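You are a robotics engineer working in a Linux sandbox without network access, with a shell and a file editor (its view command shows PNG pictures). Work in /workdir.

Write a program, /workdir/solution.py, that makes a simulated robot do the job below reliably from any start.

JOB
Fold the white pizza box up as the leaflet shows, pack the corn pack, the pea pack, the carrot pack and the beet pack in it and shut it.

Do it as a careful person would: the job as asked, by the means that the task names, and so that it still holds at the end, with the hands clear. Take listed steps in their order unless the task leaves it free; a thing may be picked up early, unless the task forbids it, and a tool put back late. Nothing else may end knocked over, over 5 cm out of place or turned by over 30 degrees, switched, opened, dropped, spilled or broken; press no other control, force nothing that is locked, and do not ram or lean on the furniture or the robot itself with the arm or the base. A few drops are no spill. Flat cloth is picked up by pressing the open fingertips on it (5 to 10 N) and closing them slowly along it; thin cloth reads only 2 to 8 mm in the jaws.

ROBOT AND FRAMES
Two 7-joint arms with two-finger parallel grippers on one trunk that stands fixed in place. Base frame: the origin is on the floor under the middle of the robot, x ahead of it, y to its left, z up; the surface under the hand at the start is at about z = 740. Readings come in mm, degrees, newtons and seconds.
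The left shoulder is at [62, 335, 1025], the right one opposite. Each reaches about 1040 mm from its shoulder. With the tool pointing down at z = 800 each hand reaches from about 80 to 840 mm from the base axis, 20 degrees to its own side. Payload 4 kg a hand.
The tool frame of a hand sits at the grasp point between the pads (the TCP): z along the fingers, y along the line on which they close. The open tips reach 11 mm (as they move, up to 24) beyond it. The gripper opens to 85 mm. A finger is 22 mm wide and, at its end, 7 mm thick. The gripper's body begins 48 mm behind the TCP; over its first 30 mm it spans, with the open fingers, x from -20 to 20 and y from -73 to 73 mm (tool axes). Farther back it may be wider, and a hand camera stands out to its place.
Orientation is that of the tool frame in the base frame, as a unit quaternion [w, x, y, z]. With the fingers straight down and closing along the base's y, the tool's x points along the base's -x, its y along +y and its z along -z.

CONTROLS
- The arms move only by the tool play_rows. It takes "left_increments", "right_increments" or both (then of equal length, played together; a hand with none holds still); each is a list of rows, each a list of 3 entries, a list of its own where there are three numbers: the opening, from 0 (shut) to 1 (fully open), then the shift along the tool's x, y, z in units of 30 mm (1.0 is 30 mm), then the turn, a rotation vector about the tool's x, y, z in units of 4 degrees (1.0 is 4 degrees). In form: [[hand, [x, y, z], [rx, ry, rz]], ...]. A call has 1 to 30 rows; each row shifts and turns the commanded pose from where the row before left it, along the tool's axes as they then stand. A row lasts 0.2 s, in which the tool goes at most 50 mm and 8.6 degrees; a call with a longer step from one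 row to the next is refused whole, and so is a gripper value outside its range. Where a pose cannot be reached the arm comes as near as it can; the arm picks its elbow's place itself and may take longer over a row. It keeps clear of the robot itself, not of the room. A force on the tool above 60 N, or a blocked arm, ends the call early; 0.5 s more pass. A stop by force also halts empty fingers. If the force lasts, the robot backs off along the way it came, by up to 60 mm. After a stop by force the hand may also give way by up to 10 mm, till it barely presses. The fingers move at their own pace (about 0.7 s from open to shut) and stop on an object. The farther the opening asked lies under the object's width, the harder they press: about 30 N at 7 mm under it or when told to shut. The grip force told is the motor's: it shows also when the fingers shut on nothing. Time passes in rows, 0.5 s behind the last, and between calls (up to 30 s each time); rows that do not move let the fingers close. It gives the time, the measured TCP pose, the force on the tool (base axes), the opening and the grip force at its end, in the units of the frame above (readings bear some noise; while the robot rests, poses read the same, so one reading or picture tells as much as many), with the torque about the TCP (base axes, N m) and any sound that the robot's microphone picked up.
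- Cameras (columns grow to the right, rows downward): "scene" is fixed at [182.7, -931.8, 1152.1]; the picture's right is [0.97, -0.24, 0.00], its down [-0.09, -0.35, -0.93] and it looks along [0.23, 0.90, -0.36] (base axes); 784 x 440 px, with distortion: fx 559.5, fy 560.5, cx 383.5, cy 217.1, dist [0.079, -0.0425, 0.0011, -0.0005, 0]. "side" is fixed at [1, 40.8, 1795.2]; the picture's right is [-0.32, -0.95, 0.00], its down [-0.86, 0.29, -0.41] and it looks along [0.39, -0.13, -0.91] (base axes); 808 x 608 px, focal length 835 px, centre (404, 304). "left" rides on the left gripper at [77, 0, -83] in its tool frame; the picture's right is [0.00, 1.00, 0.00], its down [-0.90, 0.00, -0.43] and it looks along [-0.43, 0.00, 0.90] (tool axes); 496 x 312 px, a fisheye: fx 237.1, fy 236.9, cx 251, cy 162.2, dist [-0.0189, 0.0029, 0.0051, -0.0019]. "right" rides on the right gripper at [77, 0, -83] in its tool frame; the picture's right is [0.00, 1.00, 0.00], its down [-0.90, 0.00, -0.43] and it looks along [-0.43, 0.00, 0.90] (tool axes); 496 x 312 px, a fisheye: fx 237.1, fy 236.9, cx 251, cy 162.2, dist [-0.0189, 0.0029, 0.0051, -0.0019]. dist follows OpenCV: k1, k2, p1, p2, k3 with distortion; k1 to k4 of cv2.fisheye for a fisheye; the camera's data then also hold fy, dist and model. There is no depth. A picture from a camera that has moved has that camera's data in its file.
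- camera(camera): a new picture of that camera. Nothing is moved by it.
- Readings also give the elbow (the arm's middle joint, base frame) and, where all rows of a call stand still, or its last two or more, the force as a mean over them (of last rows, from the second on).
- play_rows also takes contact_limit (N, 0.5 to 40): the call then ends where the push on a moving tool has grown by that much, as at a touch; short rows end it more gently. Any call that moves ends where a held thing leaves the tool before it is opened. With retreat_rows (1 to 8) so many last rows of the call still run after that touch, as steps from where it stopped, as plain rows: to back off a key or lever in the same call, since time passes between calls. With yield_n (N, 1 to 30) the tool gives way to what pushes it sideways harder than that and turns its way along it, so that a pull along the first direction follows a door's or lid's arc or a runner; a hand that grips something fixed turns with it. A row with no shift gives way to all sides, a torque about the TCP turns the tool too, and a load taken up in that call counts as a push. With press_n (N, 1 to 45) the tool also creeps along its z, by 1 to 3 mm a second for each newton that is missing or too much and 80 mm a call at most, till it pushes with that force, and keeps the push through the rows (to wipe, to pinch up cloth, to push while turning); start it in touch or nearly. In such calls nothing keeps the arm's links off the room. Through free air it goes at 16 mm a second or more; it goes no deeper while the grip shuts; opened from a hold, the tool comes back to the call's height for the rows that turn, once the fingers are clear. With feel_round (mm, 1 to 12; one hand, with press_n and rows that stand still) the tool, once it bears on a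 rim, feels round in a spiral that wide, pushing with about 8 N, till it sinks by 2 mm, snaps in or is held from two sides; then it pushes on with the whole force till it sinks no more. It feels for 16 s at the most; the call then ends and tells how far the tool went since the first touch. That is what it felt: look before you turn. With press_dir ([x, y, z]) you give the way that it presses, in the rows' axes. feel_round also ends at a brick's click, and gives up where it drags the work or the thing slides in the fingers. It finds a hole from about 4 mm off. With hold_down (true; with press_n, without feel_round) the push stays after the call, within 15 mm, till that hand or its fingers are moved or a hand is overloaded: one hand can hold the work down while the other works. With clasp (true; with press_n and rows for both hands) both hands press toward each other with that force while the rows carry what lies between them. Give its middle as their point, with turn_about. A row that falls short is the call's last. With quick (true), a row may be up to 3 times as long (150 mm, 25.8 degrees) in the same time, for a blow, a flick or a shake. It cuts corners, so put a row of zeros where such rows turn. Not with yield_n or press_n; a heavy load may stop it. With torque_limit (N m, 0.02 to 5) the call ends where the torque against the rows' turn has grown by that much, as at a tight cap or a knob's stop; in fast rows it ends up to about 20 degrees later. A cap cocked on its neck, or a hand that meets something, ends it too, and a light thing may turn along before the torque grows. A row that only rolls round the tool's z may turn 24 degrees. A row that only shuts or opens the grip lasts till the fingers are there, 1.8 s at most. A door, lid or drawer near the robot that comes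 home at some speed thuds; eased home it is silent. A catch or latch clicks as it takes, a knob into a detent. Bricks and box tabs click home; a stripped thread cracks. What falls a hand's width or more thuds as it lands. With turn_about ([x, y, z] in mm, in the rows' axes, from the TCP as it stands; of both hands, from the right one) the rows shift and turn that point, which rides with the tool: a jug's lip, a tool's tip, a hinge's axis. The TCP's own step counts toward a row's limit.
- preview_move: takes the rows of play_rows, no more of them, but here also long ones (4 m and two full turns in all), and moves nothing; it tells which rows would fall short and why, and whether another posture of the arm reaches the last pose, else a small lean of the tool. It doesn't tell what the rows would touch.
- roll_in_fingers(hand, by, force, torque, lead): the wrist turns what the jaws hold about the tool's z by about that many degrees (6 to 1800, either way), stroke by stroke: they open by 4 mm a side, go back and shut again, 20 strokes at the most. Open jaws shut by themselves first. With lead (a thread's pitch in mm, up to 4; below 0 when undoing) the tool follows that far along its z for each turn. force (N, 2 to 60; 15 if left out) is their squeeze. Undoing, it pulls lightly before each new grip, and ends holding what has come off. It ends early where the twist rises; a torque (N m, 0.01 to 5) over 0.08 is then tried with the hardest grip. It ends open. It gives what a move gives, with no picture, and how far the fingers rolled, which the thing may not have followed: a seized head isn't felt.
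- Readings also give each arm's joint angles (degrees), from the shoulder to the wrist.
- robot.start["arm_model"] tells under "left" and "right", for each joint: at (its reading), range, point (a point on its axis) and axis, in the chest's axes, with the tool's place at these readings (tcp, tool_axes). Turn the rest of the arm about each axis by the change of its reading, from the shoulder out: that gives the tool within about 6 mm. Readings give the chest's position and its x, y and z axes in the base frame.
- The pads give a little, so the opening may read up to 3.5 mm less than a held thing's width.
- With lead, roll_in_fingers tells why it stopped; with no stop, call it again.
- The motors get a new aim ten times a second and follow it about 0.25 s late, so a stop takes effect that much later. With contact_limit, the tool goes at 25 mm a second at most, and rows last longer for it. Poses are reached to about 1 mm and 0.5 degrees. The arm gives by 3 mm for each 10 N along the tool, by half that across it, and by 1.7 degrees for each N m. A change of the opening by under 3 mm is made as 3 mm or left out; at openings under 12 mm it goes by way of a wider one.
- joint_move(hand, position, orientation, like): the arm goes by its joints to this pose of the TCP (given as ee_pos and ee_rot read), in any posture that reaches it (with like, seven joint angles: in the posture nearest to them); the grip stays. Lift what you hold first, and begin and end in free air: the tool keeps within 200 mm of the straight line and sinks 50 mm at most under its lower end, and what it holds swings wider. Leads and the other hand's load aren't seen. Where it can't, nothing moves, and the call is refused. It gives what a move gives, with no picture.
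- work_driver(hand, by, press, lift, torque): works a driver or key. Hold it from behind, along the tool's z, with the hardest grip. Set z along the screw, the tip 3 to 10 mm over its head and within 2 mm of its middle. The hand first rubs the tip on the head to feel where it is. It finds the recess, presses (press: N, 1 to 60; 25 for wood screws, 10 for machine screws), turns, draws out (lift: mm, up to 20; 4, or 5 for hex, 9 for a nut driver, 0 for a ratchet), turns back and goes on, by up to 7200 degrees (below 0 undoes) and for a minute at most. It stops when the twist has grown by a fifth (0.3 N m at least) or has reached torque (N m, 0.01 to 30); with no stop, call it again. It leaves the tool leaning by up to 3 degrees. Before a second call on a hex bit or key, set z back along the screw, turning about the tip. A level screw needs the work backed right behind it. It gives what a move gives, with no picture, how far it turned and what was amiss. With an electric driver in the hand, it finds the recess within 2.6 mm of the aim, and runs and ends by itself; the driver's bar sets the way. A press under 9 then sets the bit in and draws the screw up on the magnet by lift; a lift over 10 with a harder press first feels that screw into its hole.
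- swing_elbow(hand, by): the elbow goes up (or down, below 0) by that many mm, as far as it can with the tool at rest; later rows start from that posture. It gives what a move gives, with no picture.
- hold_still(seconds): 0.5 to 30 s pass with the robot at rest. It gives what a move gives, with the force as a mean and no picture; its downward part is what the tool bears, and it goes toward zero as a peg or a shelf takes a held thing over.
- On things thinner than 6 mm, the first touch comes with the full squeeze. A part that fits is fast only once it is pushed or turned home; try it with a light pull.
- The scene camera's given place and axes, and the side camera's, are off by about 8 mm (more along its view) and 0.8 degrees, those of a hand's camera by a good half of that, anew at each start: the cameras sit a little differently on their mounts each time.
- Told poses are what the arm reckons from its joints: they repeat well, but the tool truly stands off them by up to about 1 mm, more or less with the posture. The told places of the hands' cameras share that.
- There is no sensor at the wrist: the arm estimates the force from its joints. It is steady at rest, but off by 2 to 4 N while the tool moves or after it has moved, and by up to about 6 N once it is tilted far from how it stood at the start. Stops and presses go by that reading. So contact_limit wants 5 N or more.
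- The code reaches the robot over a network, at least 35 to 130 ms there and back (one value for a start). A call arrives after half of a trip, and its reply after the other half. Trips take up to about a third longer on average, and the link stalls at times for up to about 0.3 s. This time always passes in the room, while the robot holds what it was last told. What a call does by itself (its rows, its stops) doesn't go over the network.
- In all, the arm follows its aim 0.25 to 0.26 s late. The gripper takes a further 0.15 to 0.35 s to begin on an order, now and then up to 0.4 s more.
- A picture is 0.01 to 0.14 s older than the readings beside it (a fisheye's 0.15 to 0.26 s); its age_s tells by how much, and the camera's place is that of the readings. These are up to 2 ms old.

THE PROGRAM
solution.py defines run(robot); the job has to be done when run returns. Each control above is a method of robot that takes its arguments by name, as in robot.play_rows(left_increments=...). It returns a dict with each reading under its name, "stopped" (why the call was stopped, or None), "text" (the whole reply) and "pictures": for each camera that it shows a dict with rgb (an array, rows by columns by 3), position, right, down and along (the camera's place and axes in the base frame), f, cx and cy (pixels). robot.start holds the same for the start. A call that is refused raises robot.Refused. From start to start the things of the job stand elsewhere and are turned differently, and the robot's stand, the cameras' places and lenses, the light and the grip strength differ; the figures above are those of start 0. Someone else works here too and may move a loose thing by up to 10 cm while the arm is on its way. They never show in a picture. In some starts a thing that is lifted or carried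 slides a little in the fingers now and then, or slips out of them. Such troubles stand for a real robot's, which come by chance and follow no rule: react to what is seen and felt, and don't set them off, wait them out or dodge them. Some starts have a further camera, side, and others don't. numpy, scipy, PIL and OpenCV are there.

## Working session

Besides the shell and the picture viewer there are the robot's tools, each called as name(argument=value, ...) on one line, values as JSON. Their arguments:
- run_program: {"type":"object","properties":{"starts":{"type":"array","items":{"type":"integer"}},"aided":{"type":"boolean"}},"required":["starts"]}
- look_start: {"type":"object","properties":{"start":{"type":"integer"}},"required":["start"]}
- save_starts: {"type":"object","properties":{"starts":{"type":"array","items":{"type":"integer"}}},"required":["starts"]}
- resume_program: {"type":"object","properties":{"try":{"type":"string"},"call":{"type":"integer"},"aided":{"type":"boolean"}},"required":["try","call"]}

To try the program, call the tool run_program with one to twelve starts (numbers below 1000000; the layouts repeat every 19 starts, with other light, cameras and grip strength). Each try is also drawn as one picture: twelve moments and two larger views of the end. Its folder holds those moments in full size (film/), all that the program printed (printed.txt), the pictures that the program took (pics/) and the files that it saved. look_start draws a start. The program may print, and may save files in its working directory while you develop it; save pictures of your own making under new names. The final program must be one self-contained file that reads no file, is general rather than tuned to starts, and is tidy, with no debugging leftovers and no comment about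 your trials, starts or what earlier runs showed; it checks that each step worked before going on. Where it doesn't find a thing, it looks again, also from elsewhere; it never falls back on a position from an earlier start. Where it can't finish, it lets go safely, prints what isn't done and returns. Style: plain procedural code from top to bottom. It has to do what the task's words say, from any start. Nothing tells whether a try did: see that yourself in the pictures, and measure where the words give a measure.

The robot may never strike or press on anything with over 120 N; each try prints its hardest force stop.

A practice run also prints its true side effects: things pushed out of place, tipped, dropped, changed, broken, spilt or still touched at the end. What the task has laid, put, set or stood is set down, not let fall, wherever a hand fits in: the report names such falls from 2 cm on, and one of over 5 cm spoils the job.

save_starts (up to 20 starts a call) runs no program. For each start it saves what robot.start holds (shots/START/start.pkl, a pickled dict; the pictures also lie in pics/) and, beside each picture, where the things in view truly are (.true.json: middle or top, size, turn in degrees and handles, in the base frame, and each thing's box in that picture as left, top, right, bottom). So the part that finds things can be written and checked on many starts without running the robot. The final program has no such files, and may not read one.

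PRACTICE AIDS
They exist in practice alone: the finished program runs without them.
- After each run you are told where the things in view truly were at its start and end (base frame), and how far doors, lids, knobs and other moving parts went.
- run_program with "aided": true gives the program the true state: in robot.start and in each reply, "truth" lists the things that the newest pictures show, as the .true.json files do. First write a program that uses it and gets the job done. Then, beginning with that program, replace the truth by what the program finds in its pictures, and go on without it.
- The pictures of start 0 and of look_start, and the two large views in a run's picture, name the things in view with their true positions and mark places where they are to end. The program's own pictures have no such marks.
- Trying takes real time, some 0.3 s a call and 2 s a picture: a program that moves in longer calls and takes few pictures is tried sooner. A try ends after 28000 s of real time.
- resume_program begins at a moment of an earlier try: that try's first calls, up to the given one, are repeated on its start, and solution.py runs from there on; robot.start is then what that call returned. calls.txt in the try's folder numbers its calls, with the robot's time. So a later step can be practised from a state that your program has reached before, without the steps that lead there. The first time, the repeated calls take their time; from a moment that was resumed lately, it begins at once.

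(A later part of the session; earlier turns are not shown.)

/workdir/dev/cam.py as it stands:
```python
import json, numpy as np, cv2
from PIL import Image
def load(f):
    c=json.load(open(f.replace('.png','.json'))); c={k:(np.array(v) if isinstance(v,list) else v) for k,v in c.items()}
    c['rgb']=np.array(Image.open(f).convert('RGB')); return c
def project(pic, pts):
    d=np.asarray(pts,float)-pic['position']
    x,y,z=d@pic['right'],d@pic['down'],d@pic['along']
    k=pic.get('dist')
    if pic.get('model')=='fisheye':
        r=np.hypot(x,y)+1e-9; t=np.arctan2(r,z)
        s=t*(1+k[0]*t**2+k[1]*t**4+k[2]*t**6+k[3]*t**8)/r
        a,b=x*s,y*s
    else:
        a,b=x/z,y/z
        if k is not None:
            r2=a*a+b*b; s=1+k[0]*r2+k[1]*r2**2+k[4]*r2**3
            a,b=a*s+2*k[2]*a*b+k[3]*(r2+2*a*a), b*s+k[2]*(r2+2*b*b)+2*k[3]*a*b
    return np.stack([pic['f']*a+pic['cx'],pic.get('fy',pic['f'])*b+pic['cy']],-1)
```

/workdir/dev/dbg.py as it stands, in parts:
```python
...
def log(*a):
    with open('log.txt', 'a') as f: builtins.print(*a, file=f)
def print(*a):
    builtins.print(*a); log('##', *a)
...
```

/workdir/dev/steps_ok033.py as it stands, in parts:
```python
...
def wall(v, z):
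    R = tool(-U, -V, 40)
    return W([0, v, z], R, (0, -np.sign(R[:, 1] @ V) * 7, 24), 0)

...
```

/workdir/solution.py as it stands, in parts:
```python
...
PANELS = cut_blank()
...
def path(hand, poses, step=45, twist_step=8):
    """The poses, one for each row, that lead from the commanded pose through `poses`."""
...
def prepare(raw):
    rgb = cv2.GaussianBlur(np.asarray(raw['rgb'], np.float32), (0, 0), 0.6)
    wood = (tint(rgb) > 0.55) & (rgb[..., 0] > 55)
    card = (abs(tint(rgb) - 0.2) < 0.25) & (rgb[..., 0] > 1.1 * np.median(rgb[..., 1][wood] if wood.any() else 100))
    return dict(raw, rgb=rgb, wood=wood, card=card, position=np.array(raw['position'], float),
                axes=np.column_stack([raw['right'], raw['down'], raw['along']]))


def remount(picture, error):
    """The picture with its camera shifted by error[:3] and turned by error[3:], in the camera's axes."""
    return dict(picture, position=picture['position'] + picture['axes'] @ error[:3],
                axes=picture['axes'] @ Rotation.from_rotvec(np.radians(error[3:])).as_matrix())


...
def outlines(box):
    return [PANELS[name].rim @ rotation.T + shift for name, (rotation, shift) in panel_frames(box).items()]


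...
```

run_program(starts=[2,3,11], aided=true)

```text
start 2: the program ran to its end; ended at 1130 s after 832 calls; force stops 0; side effects: none; picture: runs/035_start2/film.png
truly, at the start (base frame, mm): white pizza box middle [448.0, -135.0, 741.0], turned 141.0 degrees; corn pack middle [497.0, 144.0, 753.0], turned 98.0 degrees; white pizza box inside top [447.0, -137.0, 743.0], turned 141.0 degrees; pea pack middle [490.0, 222.0, 753.0], turned 93.0 degrees; carrot pack middle [402.0, 136.0, 753.0], turned 91.0 degrees; beet pack middle [395.0, 214.0, 753.0], turned 97.0 degrees; white pizza box left side middle [531.0, -202.0, 741.0], turned to -0.0 degrees (shut 90.0, open 0.0); pack tray middle [446.0, 179.0, 745.0], turned 95.0 degrees; white pizza box left front ear middle [602.0, -115.0, 741.0], turned to -0.0 degrees (shut 90.0, open 0.0); white pizza box left back ear middle [461.0, -289.0, 741.0], turned to 0.0 degrees (shut 90.0, open 0.0); white pizza box front wall middle [518.0, -48.0, 741.0], turned to -0.0 degrees (shut 90.0, open 0.0); box folding leaflet middle [763.0, -211.0, 873.0], turned -98.0 degrees; white pizza box back wall middle [378.0, -222.0, 741.0], turned to -0.0 degrees (shut 90.0, open 0.0); white pizza box wall top middle [536.0, -26.0, 741.0], turned to -0.0 degrees (shut 90.0, open 0.0); white pizza box inner wall middle [554.0, -5.0, 741.0], turned to -0.0 degrees (shut 90.0, open 0.0); white pizza box right side middle [365.0, -68.0, 741.0], turned to 0.0 degrees (shut 90.0, open 0.0)
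truly, at the end (base frame, mm): white pizza box middle [401.0, -37.0, 741.0], turned -179.0 degrees; corn pack middle [497.0, 144.0, 753.0], turned 98.0 degrees; white pizza box inside top [401.0, -39.0, 743.0], turned -179.0 degrees; pea pack middle [490.0, 222.0, 753.0], turned 93.0 degrees; carrot pack middle [402.0, 136.0, 753.0], turned 91.0 degrees; beet pack middle [395.0, 214.0, 753.0], turned 97.0 degrees; white pizza box lid flap middle [408.0, -321.0, 846.0], turned to 55.9 degrees (shut 90.0, open 0.0); white pizza box wall top middle [399.0, 47.0, 791.0], turned to 92.6 degrees (shut 90.0, open 0.0); white pizza box front wall middle [399.0, 50.0, 767.0], turned to 89.4 degrees (shut 90.0, open 0.0); white pizza box inner wall middle [400.0, 43.0, 767.0], turned to 86.5 degrees (shut 90.0, open 0.0); pack tray middle [446.0, 179.0, 745.0], turned 95.0 degrees; white pizza box left front ear middle [452.0, 48.0, 767.0], turned to 89.6 degrees (shut 90.0, open 0.0); white pizza box right front ear middle [347.0, 45.0, 767.0], turned to 89.6 degrees (shut 90.0, open 0.0); white pizza box lid middle [406.0, -245.0, 790.0], turned to 10.5 degrees (shut 90.0, open 0.0); white pizza box right lid wing middle [331.0, -241.0, 809.0], turned to 94.9 degrees (shut 90.0, open 0.0); white pizza box left lid wing middle [481.0, -238.0, 809.0], turned to 96.6 degrees (shut 90.0, open 0.0)
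truly, parts that move: white pizza box left side turns from 90 (shut) to 0 (open) degrees: -0 at the start, -0 to 141.5 on the way, 89.7 at the end; white pizza box left front ear turns from 90 (shut) to 0 (open) degrees: -0 at the start, -14.4 to 156 on the way, 89.6 at the end; white pizza box left back ear turns from 90 (shut) to 0 (open) degrees: 0 at the start, -14.3 to 157.2 on the way, 87.9 at the end; white pizza box front wall turns from 90 (shut) to 0 (open) degrees: -0 at the start, -0 to 91.8 on the way, 89.4 at the end; white pizza box back wall turns from 90 (shut) to 0 (open) degrees: -0 at the start, -0.7 to 0.1 on the way, -0.1 at the end; white pizza box wall top turns from 90 (shut) to 0 (open) degrees: -0 at the start, -0 to 94.3 on the way, 92.6 at the end; white pizza box inner wall turns from 90 (shut) to 0 (open) degrees: -0 at the start, -0 to 120.4 on the way, 86.5 at the end; white pizza box right side turns from 90 (shut) to 0 (open) degrees: 0 at the start, 0 to 140.8 on the way, 89.7 at the end
Setback: the back wall does not stay folded
Setback: the back wall does not stay folded
Setback: the back wall does not stay folded
Setback: the back wall does not stay folded
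Giving up: it went wrong again and again. Not done: raise the back wall, pack the corn pack, pack the pea pack, pack the carrot pack, pack the beet pack, shut the lid

start 3: the program ran to its end; ended at 1049 s after 829 calls; force stops 0; side effects: none; picture: runs/035_start3/film.png
truly, at the start (base frame, mm): white pizza box middle [442.0, -176.0, 741.0], turned -150.0 degrees; corn pack middle [370.0, 275.0, 753.0], turned -115.0 degrees; white pizza box inside top [442.0, -177.0, 743.0], turned -150.0 degrees; pea pack middle [333.0, 207.0, 753.0], turned -120.0 degrees; carrot pack middle [455.0, 230.0, 753.0], turned -122.0 degrees; beet pack middle [418.0, 161.0, 753.0], turned -116.0 degrees; pack tray middle [394.0, 218.0, 745.0], turned -118.0 degrees; white pizza box front wall middle [386.0, -79.0, 741.0], turned to -0.0 degrees (shut 90.0, open 0.0); white pizza box left side middle [534.0, -123.0, 741.0], turned to -0.0 degrees (shut 90.0, open 0.0); white pizza box wall top middle [372.0, -54.0, 741.0], turned to -0.0 degrees (shut 90.0, open 0.0); white pizza box left front ear middle [478.0, -25.0, 741.0], turned to -0.0 degrees (shut 90.0, open 0.0); white pizza box inner wall middle [358.0, -30.0, 741.0], turned to 0.0 degrees (shut 90.0, open 0.0); white pizza box right side middle [349.0, -229.0, 741.0], turned to -0.0 degrees (shut 90.0, open 0.0); white pizza box right front ear middle [293.0, -131.0, 741.0], turned to -0.0 degrees (shut 90.0, open 0.0); white pizza box back wall middle [497.0, -273.0, 741.0], turned to -0.0 degrees (shut 90.0, open 0.0); white pizza box left back ear middle [589.0, -219.0, 741.0], turned to 0.0 degrees (shut 90.0, open 0.0)
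truly, at the end (base frame, mm): white pizza box middle [401.0, -35.0, 741.0], turned -178.0 degrees; corn pack middle [370.0, 275.0, 753.0], turned -115.0 degrees; white pizza box inside top [401.0, -37.0, 743.0], turned -178.0 degrees; pea pack middle [333.0, 207.0, 753.0], turned -120.0 degrees; carrot pack middle [455.0, 230.0, 753.0], turned -122.0 degrees; beet pack middle [418.0, 161.0, 753.0], turned -116.0 degrees; white pizza box lid flap middle [409.0, -318.0, 848.0], turned to 55.4 degrees (shut 90.0, open 0.0); white pizza box wall top middle [399.0, 49.0, 791.0], turned to 91.9 degrees (shut 90.0, open 0.0); white pizza box front wall middle [399.0, 52.0, 767.0], turned to 89.4 degrees (shut 90.0, open 0.0); white pizza box inner wall middle [399.0, 45.0, 767.0], turned to 87.3 degrees (shut 90.0, open 0.0); white pizza box left front ear middle [451.0, 50.0, 767.0], turned to 89.6 degrees (shut 90.0, open 0.0); white pizza box right front ear middle [347.0, 47.0, 767.0], turned to 89.6 degrees (shut 90.0, open 0.0); pack tray middle [394.0, 218.0, 745.0], turned -118.0 degrees; white pizza box lid middle [407.0, -243.0, 791.0], turned to 11.6 degrees (shut 90.0, open 0.0); white pizza box right lid wing middle [332.0, -239.0, 810.0], turned to 95.2 degrees (shut 90.0, open 0.0); white pizza box left lid wing middle [482.0, -235.0, 810.0], turned to 95.3 degrees (shut 90.0, open 0.0)
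truly, parts that move: white pizza box front wall turns from 90 (shut) to 0 (open) degrees: -0 at the start, -0 to 91.4 on the way, 89.4 at the end; white pizza box left side turns from 90 (shut) to 0 (open) degrees: -0 at the start, -0 to 141.7 on the way, 89.6 at the end; white pizza box wall top turns from 90 (shut) to 0 (open) degrees: -0 at the start, -0 to 93.3 on the way, 91.9 at the end; white pizza box left front ear turns from 90 (shut) to 0 (open) degrees: -0 at the start, -14.8 to 157.7 on the way, 89.6 at the end; white pizza box inner wall turns from 90 (shut) to 0 (open) degrees: 0 at the start, 0 to 121.2 on the way, 87.3 at the end; white pizza box right side turns from 90 (shut) to 0 (open) degrees: -0 at the start, -0 to 142.3 on the way, 89.6 at the end; white pizza box right front ear turns from 90 (shut) to 0 (open) degrees: -0 at the start, -17.4 to 156.5 on the way, 89.6 at the end; white pizza box back wall turns from 90 (shut) to 0 (open) degrees: -0 at the start, -0.2 to -0 on the way, -0.1 at the end
Setback: the back wall does not stay folded
Setback: the back wall does not stay folded
Setback: the back wall does not stay folded
Setback: the back wall does not stay folded
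Giving up: it went wrong again and again. Not done: raise the back wall, pack the corn pack, pack the pea pack, pack the carrot pack, pack the beet pack, shut the lid

start 11: the program ran to its end; ended at 1054 s after 787 calls; force stops 0; side effects: none; picture: runs/035_start11/film.png
truly, at the start (base frame, mm): white pizza box middle [415.0, -205.0, 741.0], turned 161.0 degrees; corn pack middle [314.0, 223.0, 753.0], turned -106.0 degrees; white pizza box inside top [414.0, -207.0, 743.0], turned 161.0 degrees; pea pack middle [289.0, 149.0, 753.0], turned -111.0 degrees; carrot pack middle [405.0, 193.0, 753.0], turned -113.0 degrees; beet pack middle [380.0, 119.0, 753.0], turned -107.0 degrees; box folding leaflet middle [686.0, -164.0, 873.0], turned -96.0 degrees; white pizza box left side middle [516.0, -240.0, 741.0], turned to -0.0 degrees (shut 90.0, open 0.0); white pizza box left front ear middle [552.0, -133.0, 741.0], turned to -0.0 degrees (shut 90.0, open 0.0); white pizza box front wall middle [451.0, -99.0, 741.0], turned to -0.0 degrees (shut 90.0, open 0.0); white pizza box left back ear middle [480.0, -345.0, 741.0], turned to 0.0 degrees (shut 90.0, open 0.0); pack tray middle [347.0, 171.0, 745.0], turned -109.0 degrees; white pizza box wall top middle [460.0, -73.0, 741.0], turned to -0.0 degrees (shut 90.0, open 0.0); white pizza box back wall middle [379.0, -311.0, 741.0], turned to -0.0 degrees (shut 90.0, open 0.0); white pizza box inner wall middle [469.0, -46.0, 741.0], turned to 0.0 degrees (shut 90.0, open 0.0); white pizza box right side middle [314.0, -171.0, 741.0], turned to -0.0 degrees (shut 90.0, open 0.0)
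truly, at the end (base frame, mm): white pizza box middle [400.0, -39.0, 741.0], turned -179.0 degrees; corn pack middle [314.0, 223.0, 753.0], turned -106.0 degrees; white pizza box inside top [400.0, -40.0, 743.0], turned -179.0 degrees; pea pack middle [289.0, 149.0, 753.0], turned -111.0 degrees; carrot pack middle [405.0, 193.0, 753.0], turned -113.0 degrees; beet pack middle [380.0, 119.0, 753.0], turned -107.0 degrees; white pizza box lid flap middle [403.0, -319.0, 853.0], turned to 55.2 degrees (shut 90.0, open 0.0); white pizza box wall top middle [399.0, 45.0, 791.0], turned to 92.9 degrees (shut 90.0, open 0.0); white pizza box front wall middle [399.0, 48.0, 767.0], turned to 89.4 degrees (shut 90.0, open 0.0); white pizza box inner wall middle [399.0, 41.0, 766.0], turned to 86.2 degrees (shut 90.0, open 0.0); pack tray middle [347.0, 171.0, 745.0], turned -109.0 degrees; white pizza box left front ear middle [452.0, 45.0, 767.0], turned to 89.6 degrees (shut 90.0, open 0.0); white pizza box right front ear middle [347.0, 44.0, 767.0], turned to 89.6 degrees (shut 90.0, open 0.0); white pizza box lid middle [402.0, -245.0, 794.0], turned to 11.2 degrees (shut 90.0, open 0.0); white pizza box right lid wing middle [328.0, -240.0, 813.0], turned to 97.0 degrees (shut 90.0, open 0.0); white pizza box left lid wing middle [477.0, -238.0, 813.0], turned to 96.9 degrees (shut 90.0, open 0.0)
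truly, parts that move: white pizza box left side turns from 90 (shut) to 0 (open) degrees: -0 at the start, -0 to 141.9 on the way, 89.7 at the end; white pizza box left front ear turns from 90 (shut) to 0 (open) degrees: -0 at the start, -15.6 to 156.9 on the way, 89.6 at the end; white pizza box front wall turns from 90 (shut) to 0 (open) degrees: -0 at the start, -0 to 91.5 on the way, 89.4 at the end; white pizza box left back ear turns from 90 (shut) to 0 (open) degrees: 0 at the start, -15.3 to 155.7 on the way, 87 at the end; white pizza box wall top turns from 90 (shut) to 0 (open) degrees: -0 at the start, -0 to 94.4 on the way, 92.9 at the end; white pizza box back wall turns from 90 (shut) to 0 (open) degrees: -0 at the start, -0.4 to 0.1 on the way, -0.1 at the end; white pizza box inner wall turns from 90 (shut) to 0 (open) degrees: 0 at the start, 0 to 119.4 on the way, 86.2 at the end; white pizza box right side turns from 90 (shut) to 0 (open) degrees: -0 at the start, -0 to 143.1 on the way, 89.7 at the end
Setback: the back wall does not stay folded
Setback: the back wall does not stay folded
Setback: the back wall does not stay folded
Setback: the back wall does not stay folded
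Giving up: it went wrong again and again. Not done: raise the back wall, pack the corn pack, pack the pea pack, pack the carrot pack, pack the beet pack, shut the lid
```

```bash
cd /workdir; cat > lg <<'E'
#!/bin/bash
# ./lg START [grep-pattern]  -> log of last run on that start
cd /workdir/runs; grep -E "${2:-.}" $(ls -d *_start$1 | tail -1)/log.txt | cut -c1-200
E
./lg 2 | sed -n '1,62p'
```

```text
1 1s overview:5 L tip -49,-390,250 F -1,-2,0 w85.1 box=448,-135/141 corn=497,144,753/98/0 pea =490,222,753/93/0 carr=402,136,753/91/0 beet=395,214,753/97/0 
2 3s overview:5 R tip -50,49,293 F -2,0,0 w85.1  
3 10s overview:8 R tip -7,235,269 F -2,-1,-1 w85.1 q -18,-0,-11,113,-2,55,9  
4 17s overview:8 L tip -7,-85,269 F 0,-1,0 w85.1 q 55,23,3,83,9,67,-55  
5 18s overview:9 L tip -7,-85,269 F 0,-1,0 w85.1 R tip -7,235,269 F -0,-1,-3 w85.1  
9 23s survey:7 L tip -19,-100,139 F -1,-2,1 w85.1 R tip -19,221,139 F -2,2,-2 w85.1  
12 26s survey:7 L tip -10,-85,120 F 0,-1,2 w85.1 R tip -9,236,119 F -2,-0,-2 w85.1  
15 30s survey:7 L tip -18,-70,140 F -1,-2,0 w85.1 R tip -18,251,140 F -2,-0,-2 w85.1  
18 32s let_go:10 L tip 71,-40,190 F 0,-2,-0 w85.1  
19 34s let_go:10 R tip -130,211,190 F -2,-1,-1 w85.1  
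20 35s overview:5 L tip 72,-40,250 F 2,-1,1 w85.1  
21 36s overview:5 R tip -130,211,249 F -2,-2,-1 w85.1  
22 40s overview:8 L tip 96,-53,269 F 1,-2,1 w85.1 q 53,22,1,85,10,66,-55  
23 44s overview:8 R tip -104,196,270 F -1,-1,-1 w85.1 q -19,-1,-14,114,-2,55,6  
24 44s overview:9 L tip 96,-53,269 F 0,-1,0 w85.1 R tip -104,196,270 F -1,-1,-1 w85.1  
  LOOK 0 448.0,-135.0/141.0 moved 1.5  err 0.0,0.0/0.0  (0.0s) 
  SPOT 444.0 -144.0 mounts [ 4.2  2.4  1.5  0.4  0.3 -0.3] [ 1.4  1.3  8.2 -0.4 -0.2 -0.2] [-0.1  4.4  8.9 -0.5 -0.1  0.1]
28 48s slide_box:11 L tip 0,-45,110 F 1,-2,-1 w0.0 R tip -55,241,110 F -1,1,-1 w0.0  
  LOOK 1 448.0,-135.0/141.0 moved 0.0  err 0.0,0.0/0.0  (0.0s) 
32 49s slide_box:15 L tip 0,-45,9 F 0,-3,0 w0.0 R tip -55,239,10 F -2,0,-2 w0.0  
33 50s slide_box:15 L tip -0,-45,3 F 2,-1,8 w0.0 R tip -56,239,2 F -1,1,11 w0.0  
34 51s slide_box:17 L tip -0,-45,3 F 3,-1,8 w0.0  
35 55s slide_box:23 L tip -3,-45,2 F -3,-2,8 w0.0 R tip -54,240,2 F 4,0,8 w0.0 box=442,-145/165 
36 56s slide_box:24 L tip -3,-45,2 F -3,-2,9 w0.0  
37 58s slide_box:25 L tip 0,-45,108 F -1,-2,0 w0.0 R tip -55,240,109 F -3,-1,-1 w0.0  
  LOOK 2 442.0,-145.0/165.0 moved 39.7  err 0.0,0.0/0.0  (0.0s) 
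41 60s slide_box:11 L tip -0,-46,110 F -0,-2,1 w0.0 R tip -20,240,110 F -1,1,0 w0.0  
  LOOK 3 442.0,-145.0/165.0 moved 0.0  err 0.0,0.0/0.0  (0.0s) 
45 62s slide_box:15 L tip 0,-44,10 F -0,-0,1 w0.0 R tip -19,240,10 F -2,1,-1 w0.0  
46 63s slide_box:15 L tip -0,-44,2 F 4,-2,9 w0.0 R tip -20,240,2 F -1,0,8 w0.0  
47 64s slide_box:17 L tip -0,-44,2 F 4,-2,10 w0.0  
48 66s slide_box:23 L tip -2,-44,2 F -3,-3,6 w0.0 R tip -18,240,3 F 3,1,6 w0.0 box=446,-145/175 
49 66s slide_box:24 L tip -2,-44,2 F -3,-3,6 w0.0  
50 68s slide_box:25 L tip 0,-44,108 F 0,-2,1 w0.0 R tip -20,240,108 F -1,-1,-1 w0.0  
  LOOK 4 446.0,-145.0/175.0 moved 14.7  err 0.0,0.0/0.0  (0.0s) 
54 70s slide_box:11 L tip 1,-45,109 F 1,-1,0 w0.0 R tip 0,241,110 F -1,-0,-1 w0.0  
  LOOK 5 446.0,-145.0/175.0 moved 0.0  err 0.0,0.0/0.0  (0.0s) 
58 72s slide_box:15 L tip -0,-46,10 F -0,-1,1 w0.0 R tip 0,239,10 F -2,2,-1 w0.0  
59 73s slide_box:15 L tip -1,-45,2 F 1,-4,8 w0.0 R tip -0,240,2 F -0,-1,12 w0.0  
60 74s slide_box:17 L tip -1,-45,2 F 1,-4,8 w0.0  
61 76s slide_box:23 L tip -3,-45,3 F -4,-2,6 w0.0 R tip 3,240,2 F 5,1,11 w0.0 box=446,-144/178 
62 77s slide_box:24 L tip -3,-45,3 F -4,-2,6 w0.0  
63 79s slide_box:25 L tip -0,-46,109 F -1,-1,0 w0.0 R tip -0,239,108 F -2,1,0 w0.0  
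  LOOK 6 446.0,-144.0/178.0 moved 7.0  err 0.0,0.0/0.0  (0.0s) 
67 83s hold:8 L tip 1,-164,130 F -0,-2,-1 w85.1  
68 87s hold:9 R tip -13,31,105 F 0,2,-1 w0.0  
  LOOK 7 446.0,-144.0/178.0 moved 0.0  err 0.0,0.0/0.0  (0.0s) 
72 89s hold:12 R tip -11,29,13 F -1,-0,-0 w0.0  
73 90s hold:13 R tip -12,30,7 F 1,2,15 w0.0  
74 92s hold:14 R tip -12,30,6 F 5,4,41 w0.0  
75 92s hold:16 R tip -12,30,6 F 1,2,39 w0.0  
76 95s tries:3 L tip 65,-31,115 F -0,-2,0 w85.1  
  LOOK 8 446.0,-144.0/178.0 moved 0.0 NS:0  err 0.0,0.0/0.0  (0.0s) 
80 98s pry:2 L tip 97,-30,12 F -1,-2,1 w85.1  
81 99s pry:3 L tip 96,-30,7 F -1,-2,1 w85.1  
82 101s pry:6 L tip 88,-30,1 F 6,-0,5 w85.7  
83 102s pry:10 L tip 88,-29,1 F 10,-1,4 w85.7  
84 104s pry:12 L tip 84,-31,10 F 13,-2,-1 w85.7 NS=9 box=448,-144/177 
85 107s pry:12 L tip 80,-31,25 F 12,-4,0 w85.7 NS=22 box=450,-144/177 
86 109s pry:12 L tip 73,-31,41 F 12,-6,6 w85.7 NS=37 box=450,-145/177 
87 110s fold_up:10 L tip 64,-30,51 F 7,-5,2 w85.7 NS=50 
  LOOK 9 450.0,-145.0/177.0 moved 6.6  err 0.0,0.0/0.0  (0.0s) NS=20
```

```bash
cd /workdir && ./lg 2 | grep -A32 -m1 raise_back_wall; for s in 2 3 11; do ./lg $s 'heard|STOP|ELBOW|SPOT' | head -8;  ./lg $s 'pry:12' | wc -l; done
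```

```text
393 557s raise_back_wall:13 L tip -1,-129,130 F -1,-0,1 w0.0 box=432,-53/179 
394 562s raise_back_wall:14 L tip 1,-125,134 F 0,-2,-1 w0.0 q 21,30,19,118,-66,56,47  
395 564s tries:3 R tip 1,340,170 F -3,1,-0 w85.1  
  LOOK 46 432.0,-53.0/179.0 moved 1.4 BW:-0  err 0.0,0.0/0.0  (0.0s) 
399 567s raise_back_wall:16 L tip 0,-79,71 F -2,-2,0 w0.0  
400 568s raise_back_wall:17 L tip -0,-79,55 F -2,-3,6 w0.0 FRW=90 
401 569s raise_back_wall:18 L tip -0,-78,54 F 2,-5,21 w0.0  
402 570s raise_back_wall:18 L tip -0,-78,54 F 2,-6,23 w0.0  
403 572s raise_back_wall:21 R tip -0,325,55 F -2,2,-2 w31.5 box=433,-53/179 
404 573s raise_back_wall:22 R tip -0,308,19 F -1,-0,-2 w31.5  
405 575s raise_back_wall:23 R tip 0,307,18 F -1,-0,-1 w2.9 FLAP=64 
406 581s raise_back_wall:26 R tip -0,147,209 F -5,3,0 w3.2 LID=35 FLAP=52 box=432,-53/178 
407 583s raise_back_wall:27 R tip -1,264,134 F -3,1,-1 w3.2 LID=18 FLAP=56 box=433,-53/179 
408 585s raise_back_wall:28 R tip -0,264,134 F -3,1,-1 w31.9 LID=14 
409 587s raise_back_wall:29 R tip 1,340,189 F -1,1,0 w84.7  
  LOOK 47 433.0,-53.0/179.0 moved 1.0 BW:-0  err 0.0,0.0/0.0  (0.0s) 
413 589s tries:3 R tip 0,340,170 F -4,0,-0 w84.7  
  LOOK 48 433.0,-53.0/179.0 moved 0.0 BW:-0  err 0.0,0.0/0.0  (0.0s) 
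417 591s raise_back_wall:16 L tip -0,-79,70 F -0,-3,-0 w0.0 FRW=89 LID=13 box=433,-52/179 
418 592s raise_back_wall:17 L tip -0,-79,55 F 1,-2,6 w0.0  
419 593s raise_back_wall:18 L tip -0,-77,54 F 3,-5,22 w0.0 FRW=90 
420 594s raise_back_wall:18 L tip -0,-77,54 F 3,-6,24 w0.0 WT=88 
421 596s raise_back_wall:21 R tip 0,310,97 F -1,1,-0 w31.9 WT=89 LID=10 FLAP=46 
422 597s raise_back_wall:22 R tip 0,299,58 F 0,-1,-1 w31.9  
423 599s raise_back_wall:23 R tip 0,296,56 F -3,-4,-2 w3.2 IW=91 LID=6 FLAP=62 box=433,-54/179 
424 604s raise_back_wall:26 R tip -0,147,208 F -4,3,-1 w3.2 LID=32 FLAP=50 box=433,-54/178 
425 607s raise_back_wall:27 R tip -1,264,133 F -3,-3,-3 w3.2 WT=90 LID=12 FLAP=55 box=434,-55/179 
426 608s raise_back_wall:28 R tip -1,264,135 F -2,1,-2 w31.9 LID=14 FLAP=56 
427 610s raise_back_wall:29 R tip 0,340,190 F -2,1,-2 w85.1  
  LOOK 49 434.0,-55.0/179.0 moved 2.2 BW:-0  err 0.0,0.0/0.0  (0.0s) 
431 612s tries:3 R tip 1,338,170 F -1,-1,-2 w85.1  
  LOOK 50 434.0,-55.0/179.0 moved 0.0 BW:-0  err 0.0,0.0/0.0  (0.0s) 
435 614s raise_back_wall:16 L tip -0,-79,71 F -1,-2,-2 w0.0 FRW=89 WT=89 IW=90 LID=12 box=434,-52/179 
  SPOT 444.0 -144.0 mounts [ 4.2  2.4  1.5  0.4  0.3 -0.3] [ 1.4  1.3  8.2 -0.4 -0.2 -0.2] [-0.1  4.4  8.9 -0.5 -0.1  0.1]
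267 376s press_tabs_home:8 R tip 61,-79,53 F 1,4,25 w0.0 WT=80 IW=100 BW=0 heard: click, click 
  SPOT 424.0 -48.0 mounts [ 4.2  2.4  1.5  0.4  0.3 -0.3] [ 1.4  1.3  8.2 -0.4 -0.2 -0.2] [-0.1  4.4  8.9 -0.5 -0.1  0.1]
  SPOT 400.0 -44.0 mounts [ 4.2  2.4  1.5  0.4  0.3 -0.3] [ 1.4  1.3  8.2 -0.4 -0.2 -0.2] [-0.1  4.4  8.9 -0.5 -0.1  0.1]
  SPOT 400.0 -44.0 mounts [ 4.2  2.4  1.5  0.4  0.3 -0.3] [ 1.4  1.3  8.2 -0.4 -0.2 -0.2] [-0.1  4.4  8.9 -0.5 -0.1  0.1]
  SPOT 400.0 -44.0 mounts [ 4.2  2.4  1.5  0.4  0.3 -0.3] [ 1.4  1.3  8.2 -0.4 -0.2 -0.2] [-0.1  4.4  8.9 -0.5 -0.1  0.1]
21
1 1s overview:5 L tip -50,-390,267 F 2,1,1 w85.2 ELBOW 377 box=442,-176/210 corn=370,275,753/-115/0 pea =333,207,753/-120/0 carr=455,230,753/-122/0 beet=418,161,753/-116/0 
2 2s overview:5 R tip -41,0,304 F 1,-0,0 w85.2 ELBOW 377  
3 9s overview:8 R tip -7,235,269 F -1,-1,-2 w85.2 q -12,-1,-4,114,-2,55,9 ELBOW 377  
  SPOT 400.0 -132.0 mounts [  0.6   0.2 -10.7  -0.   -0.   -0.3] [-0.1  5.2 -0.7 -0.4  0.1 -0.2] [10.3  2.6 12.6  0.   0.1 -1.3]
242 324s press_tabs_home:8 R tip 62,-79,52 F 2,4,33 w0.0 FS=89 NS=89 WT=82 IW=99 heard: click, click 
  SPOT 400.0 -44.0 mounts [  0.6   0.2 -10.7  -0.   -0.   -0.3] [-0.1  5.2 -0.7 -0.4  0.1 -0.2] [10.3  2.6 12.6  0.   0.1 -1.3]
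  SPOT 400.0 -44.0 mounts [  0.6   0.2 -10.7  -0.   -0.   -0.3] [-0.1  5.2 -0.7 -0.4  0.1 -0.2] [10.3  2.6 12.6  0.   0.1 -1.3]
  SPOT 400.0 -44.0 mounts [  0.6   0.2 -10.7  -0.   -0.   -0.3] [-0.1  5.2 -0.7 -0.4  0.1 -0.2] [10.3  2.6 12.6  0.   0.1 -1.3]
18
1 1s overview:5 L tip -49,-389,264 F -1,1,-1 w85.0 ELBOW 380 box=415,-205/161 corn=314,223,753/-106/0 pea =289,149,753/-111/0 carr=405,193,753/-113/0 beet=380,119,753/-107/0 
2 2s overview:5 R tip -50,83,275 F 1,0,-0 w85.0 ELBOW 380  
3 10s overview:8 R tip -8,235,269 F 1,-0,-1 w85.0 q -20,-0,-13,114,-2,55,8 ELBOW 380  
  SPOT 400.0 -160.0 mounts [-3.5  2.  13.1 -0.2 -0.1  0. ] [ 3.4  2.6 10.  -0.6 -0.5 -0.1] [-1.2  7.4 -0.6 -0.7  0.2 -0.2]
220 314s roll_inner_wall:10 L tip -51,-73,37 F 1,0,2 w28.5 NS=86 FFE=91 NFE=90 FRW=88 WT=52 IW=80 box=407,-169/178 STOP stopped in row 4 (left hand): the held thing left the tool; the commanded pose i
228 323s press_tabs_home:8 R tip 62,-79,53 F -0,2,2 w0.0 FS=89 NS=89 WT=81 IW=100 heard: click, click STOP stopped in row 2 (left hand): the held thing left the tool; the commanded pose is now the 
  SPOT 400.0 -56.0 mounts [-3.5  2.  13.1 -0.2 -0.1  0. ] [ 3.4  2.6 10.  -0.6 -0.5 -0.1] [-1.2  7.4 -0.6 -0.7  0.2 -0.2]
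  SPOT 400.0 -44.0 mounts [-3.5  2.  13.1 -0.2 -0.1  0. ] [ 3.4  2.6 10.  -0.6 -0.5 -0.1] [-1.2  7.4 -0.6 -0.7  0.2 -0.2]
18
```

```bash
cd /workdir
cat > dev/off.py <<'E'
import sys,glob,time,pickle; sys.path.insert(0,'/workdir/dev')
import cam
from PIL import Image
exec(''.join(open('/workdir/dev/%s.py'%f).read() for f in ('p0_head','p1_motion','p2_vision','p2b_track')))
np.set_printoptions(suppress=True,precision=2,linewidth=200)
AB = {n: ''.join(w[0] for w in n.split()).upper() for n in PANELS} | {'front wall': 'FRW', 'flap': 'FLAP', 'lid': 'LID'}
def looks(run):
    L=pickle.load(open(f'/workdir/runs/{run}/looks.pkl','rb'))
    fs=sorted((f for f in glob.glob(f'/workdir/runs/{run}/pics/*.png') if '/000_' not in f),key=lambda f:int(f.split('/')[-1].split('_')[0]))
    for l in L: l['files']=[fs[i] for i in l['pics'] if i<len(fs)]
    return L
def pics(l):
    out=[]
    for f in l['files']:
        n=f.split('_')[-1][:-4]; out.append(dict(remount(prepare(cam.load(f)),l['mounts'][n]),camera=n))
    return out
def draw(p,b=None,crop=True):
    im=p['rgb'].clip(0,255).astype(np.uint8).copy()
    if b:
        for q in project(p,np.vstack(outlines(b))):
            if abs(q).max()<2000: cv2.circle(im,tuple(np.round(q).astype(int)),0,(0,0,255),-1)
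    if p['camera']=='scene': im=im[70:382,150:646]
    return im
def save(ims,cols=3):
    while len(ims)%cols: ims.append(0*ims[0])
    Image.fromarray(np.vstack([np.hstack(ims[i:i+cols]) for i in range(0,len(ims),cols)])).save('/workdir/a.png')
E
cat > /tmp/t.py <<'E'
exec(open('/workdir/dev/off.py').read())
L=looks('035_start3')
print(len(glob.glob('/workdir/runs/035_start3/pics/*.png')),L[-1]['pics'])
print(' | '.join('%d %s'%(i,' '.join('%s=%d'%(AB[n],l['truth'][n]) for n in l.get('names',()))) for i,l in enumerate(L[:48])))
want=[i for i,l in enumerate(L[:48]) if l.get('names') and l['names'][0] in('near side','far back ear','near front ear','front wall') and l['truth'][l['names'][0]]>20][:4]
print(want); save([draw(p) for i in want for p in pics(L[i])])
E
python3 /tmp/t.py
```

```text
301 [294, 295, 296]
0  | 1  | 2  | 3  | 4  | 5  | 6  | 7  | 8 NS=0 | 9  | 10 NS=84 | 11  | 12 FS=0 | 13  | 14 FS=84 | 15  | 16 FBE=0 | 17 FBE=88 | 18 NBE=-5 | 19 NBE=88 | 20  | 21 FFE=0 | 22 FFE=88 | 23 NFE=-5 | 24 NFE=87 | 25  | 26 FRW=0 | 27 FRW=46 | 28 FRW=89 IW=97 | 29  | 30  | 31  | 32  | 33 NW=0 | 34  | 35 NW=95 | 36  | 37 FW=0 | 38  | 39 FW=95 | 40  | 41 FLAP=0 | 42 FLAP=56 | 43 BW=0 | 44 BW=0 | 45 BW=0 | 46 BW=0 | 47 BW=0
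[10, 17, 24, 27]
```

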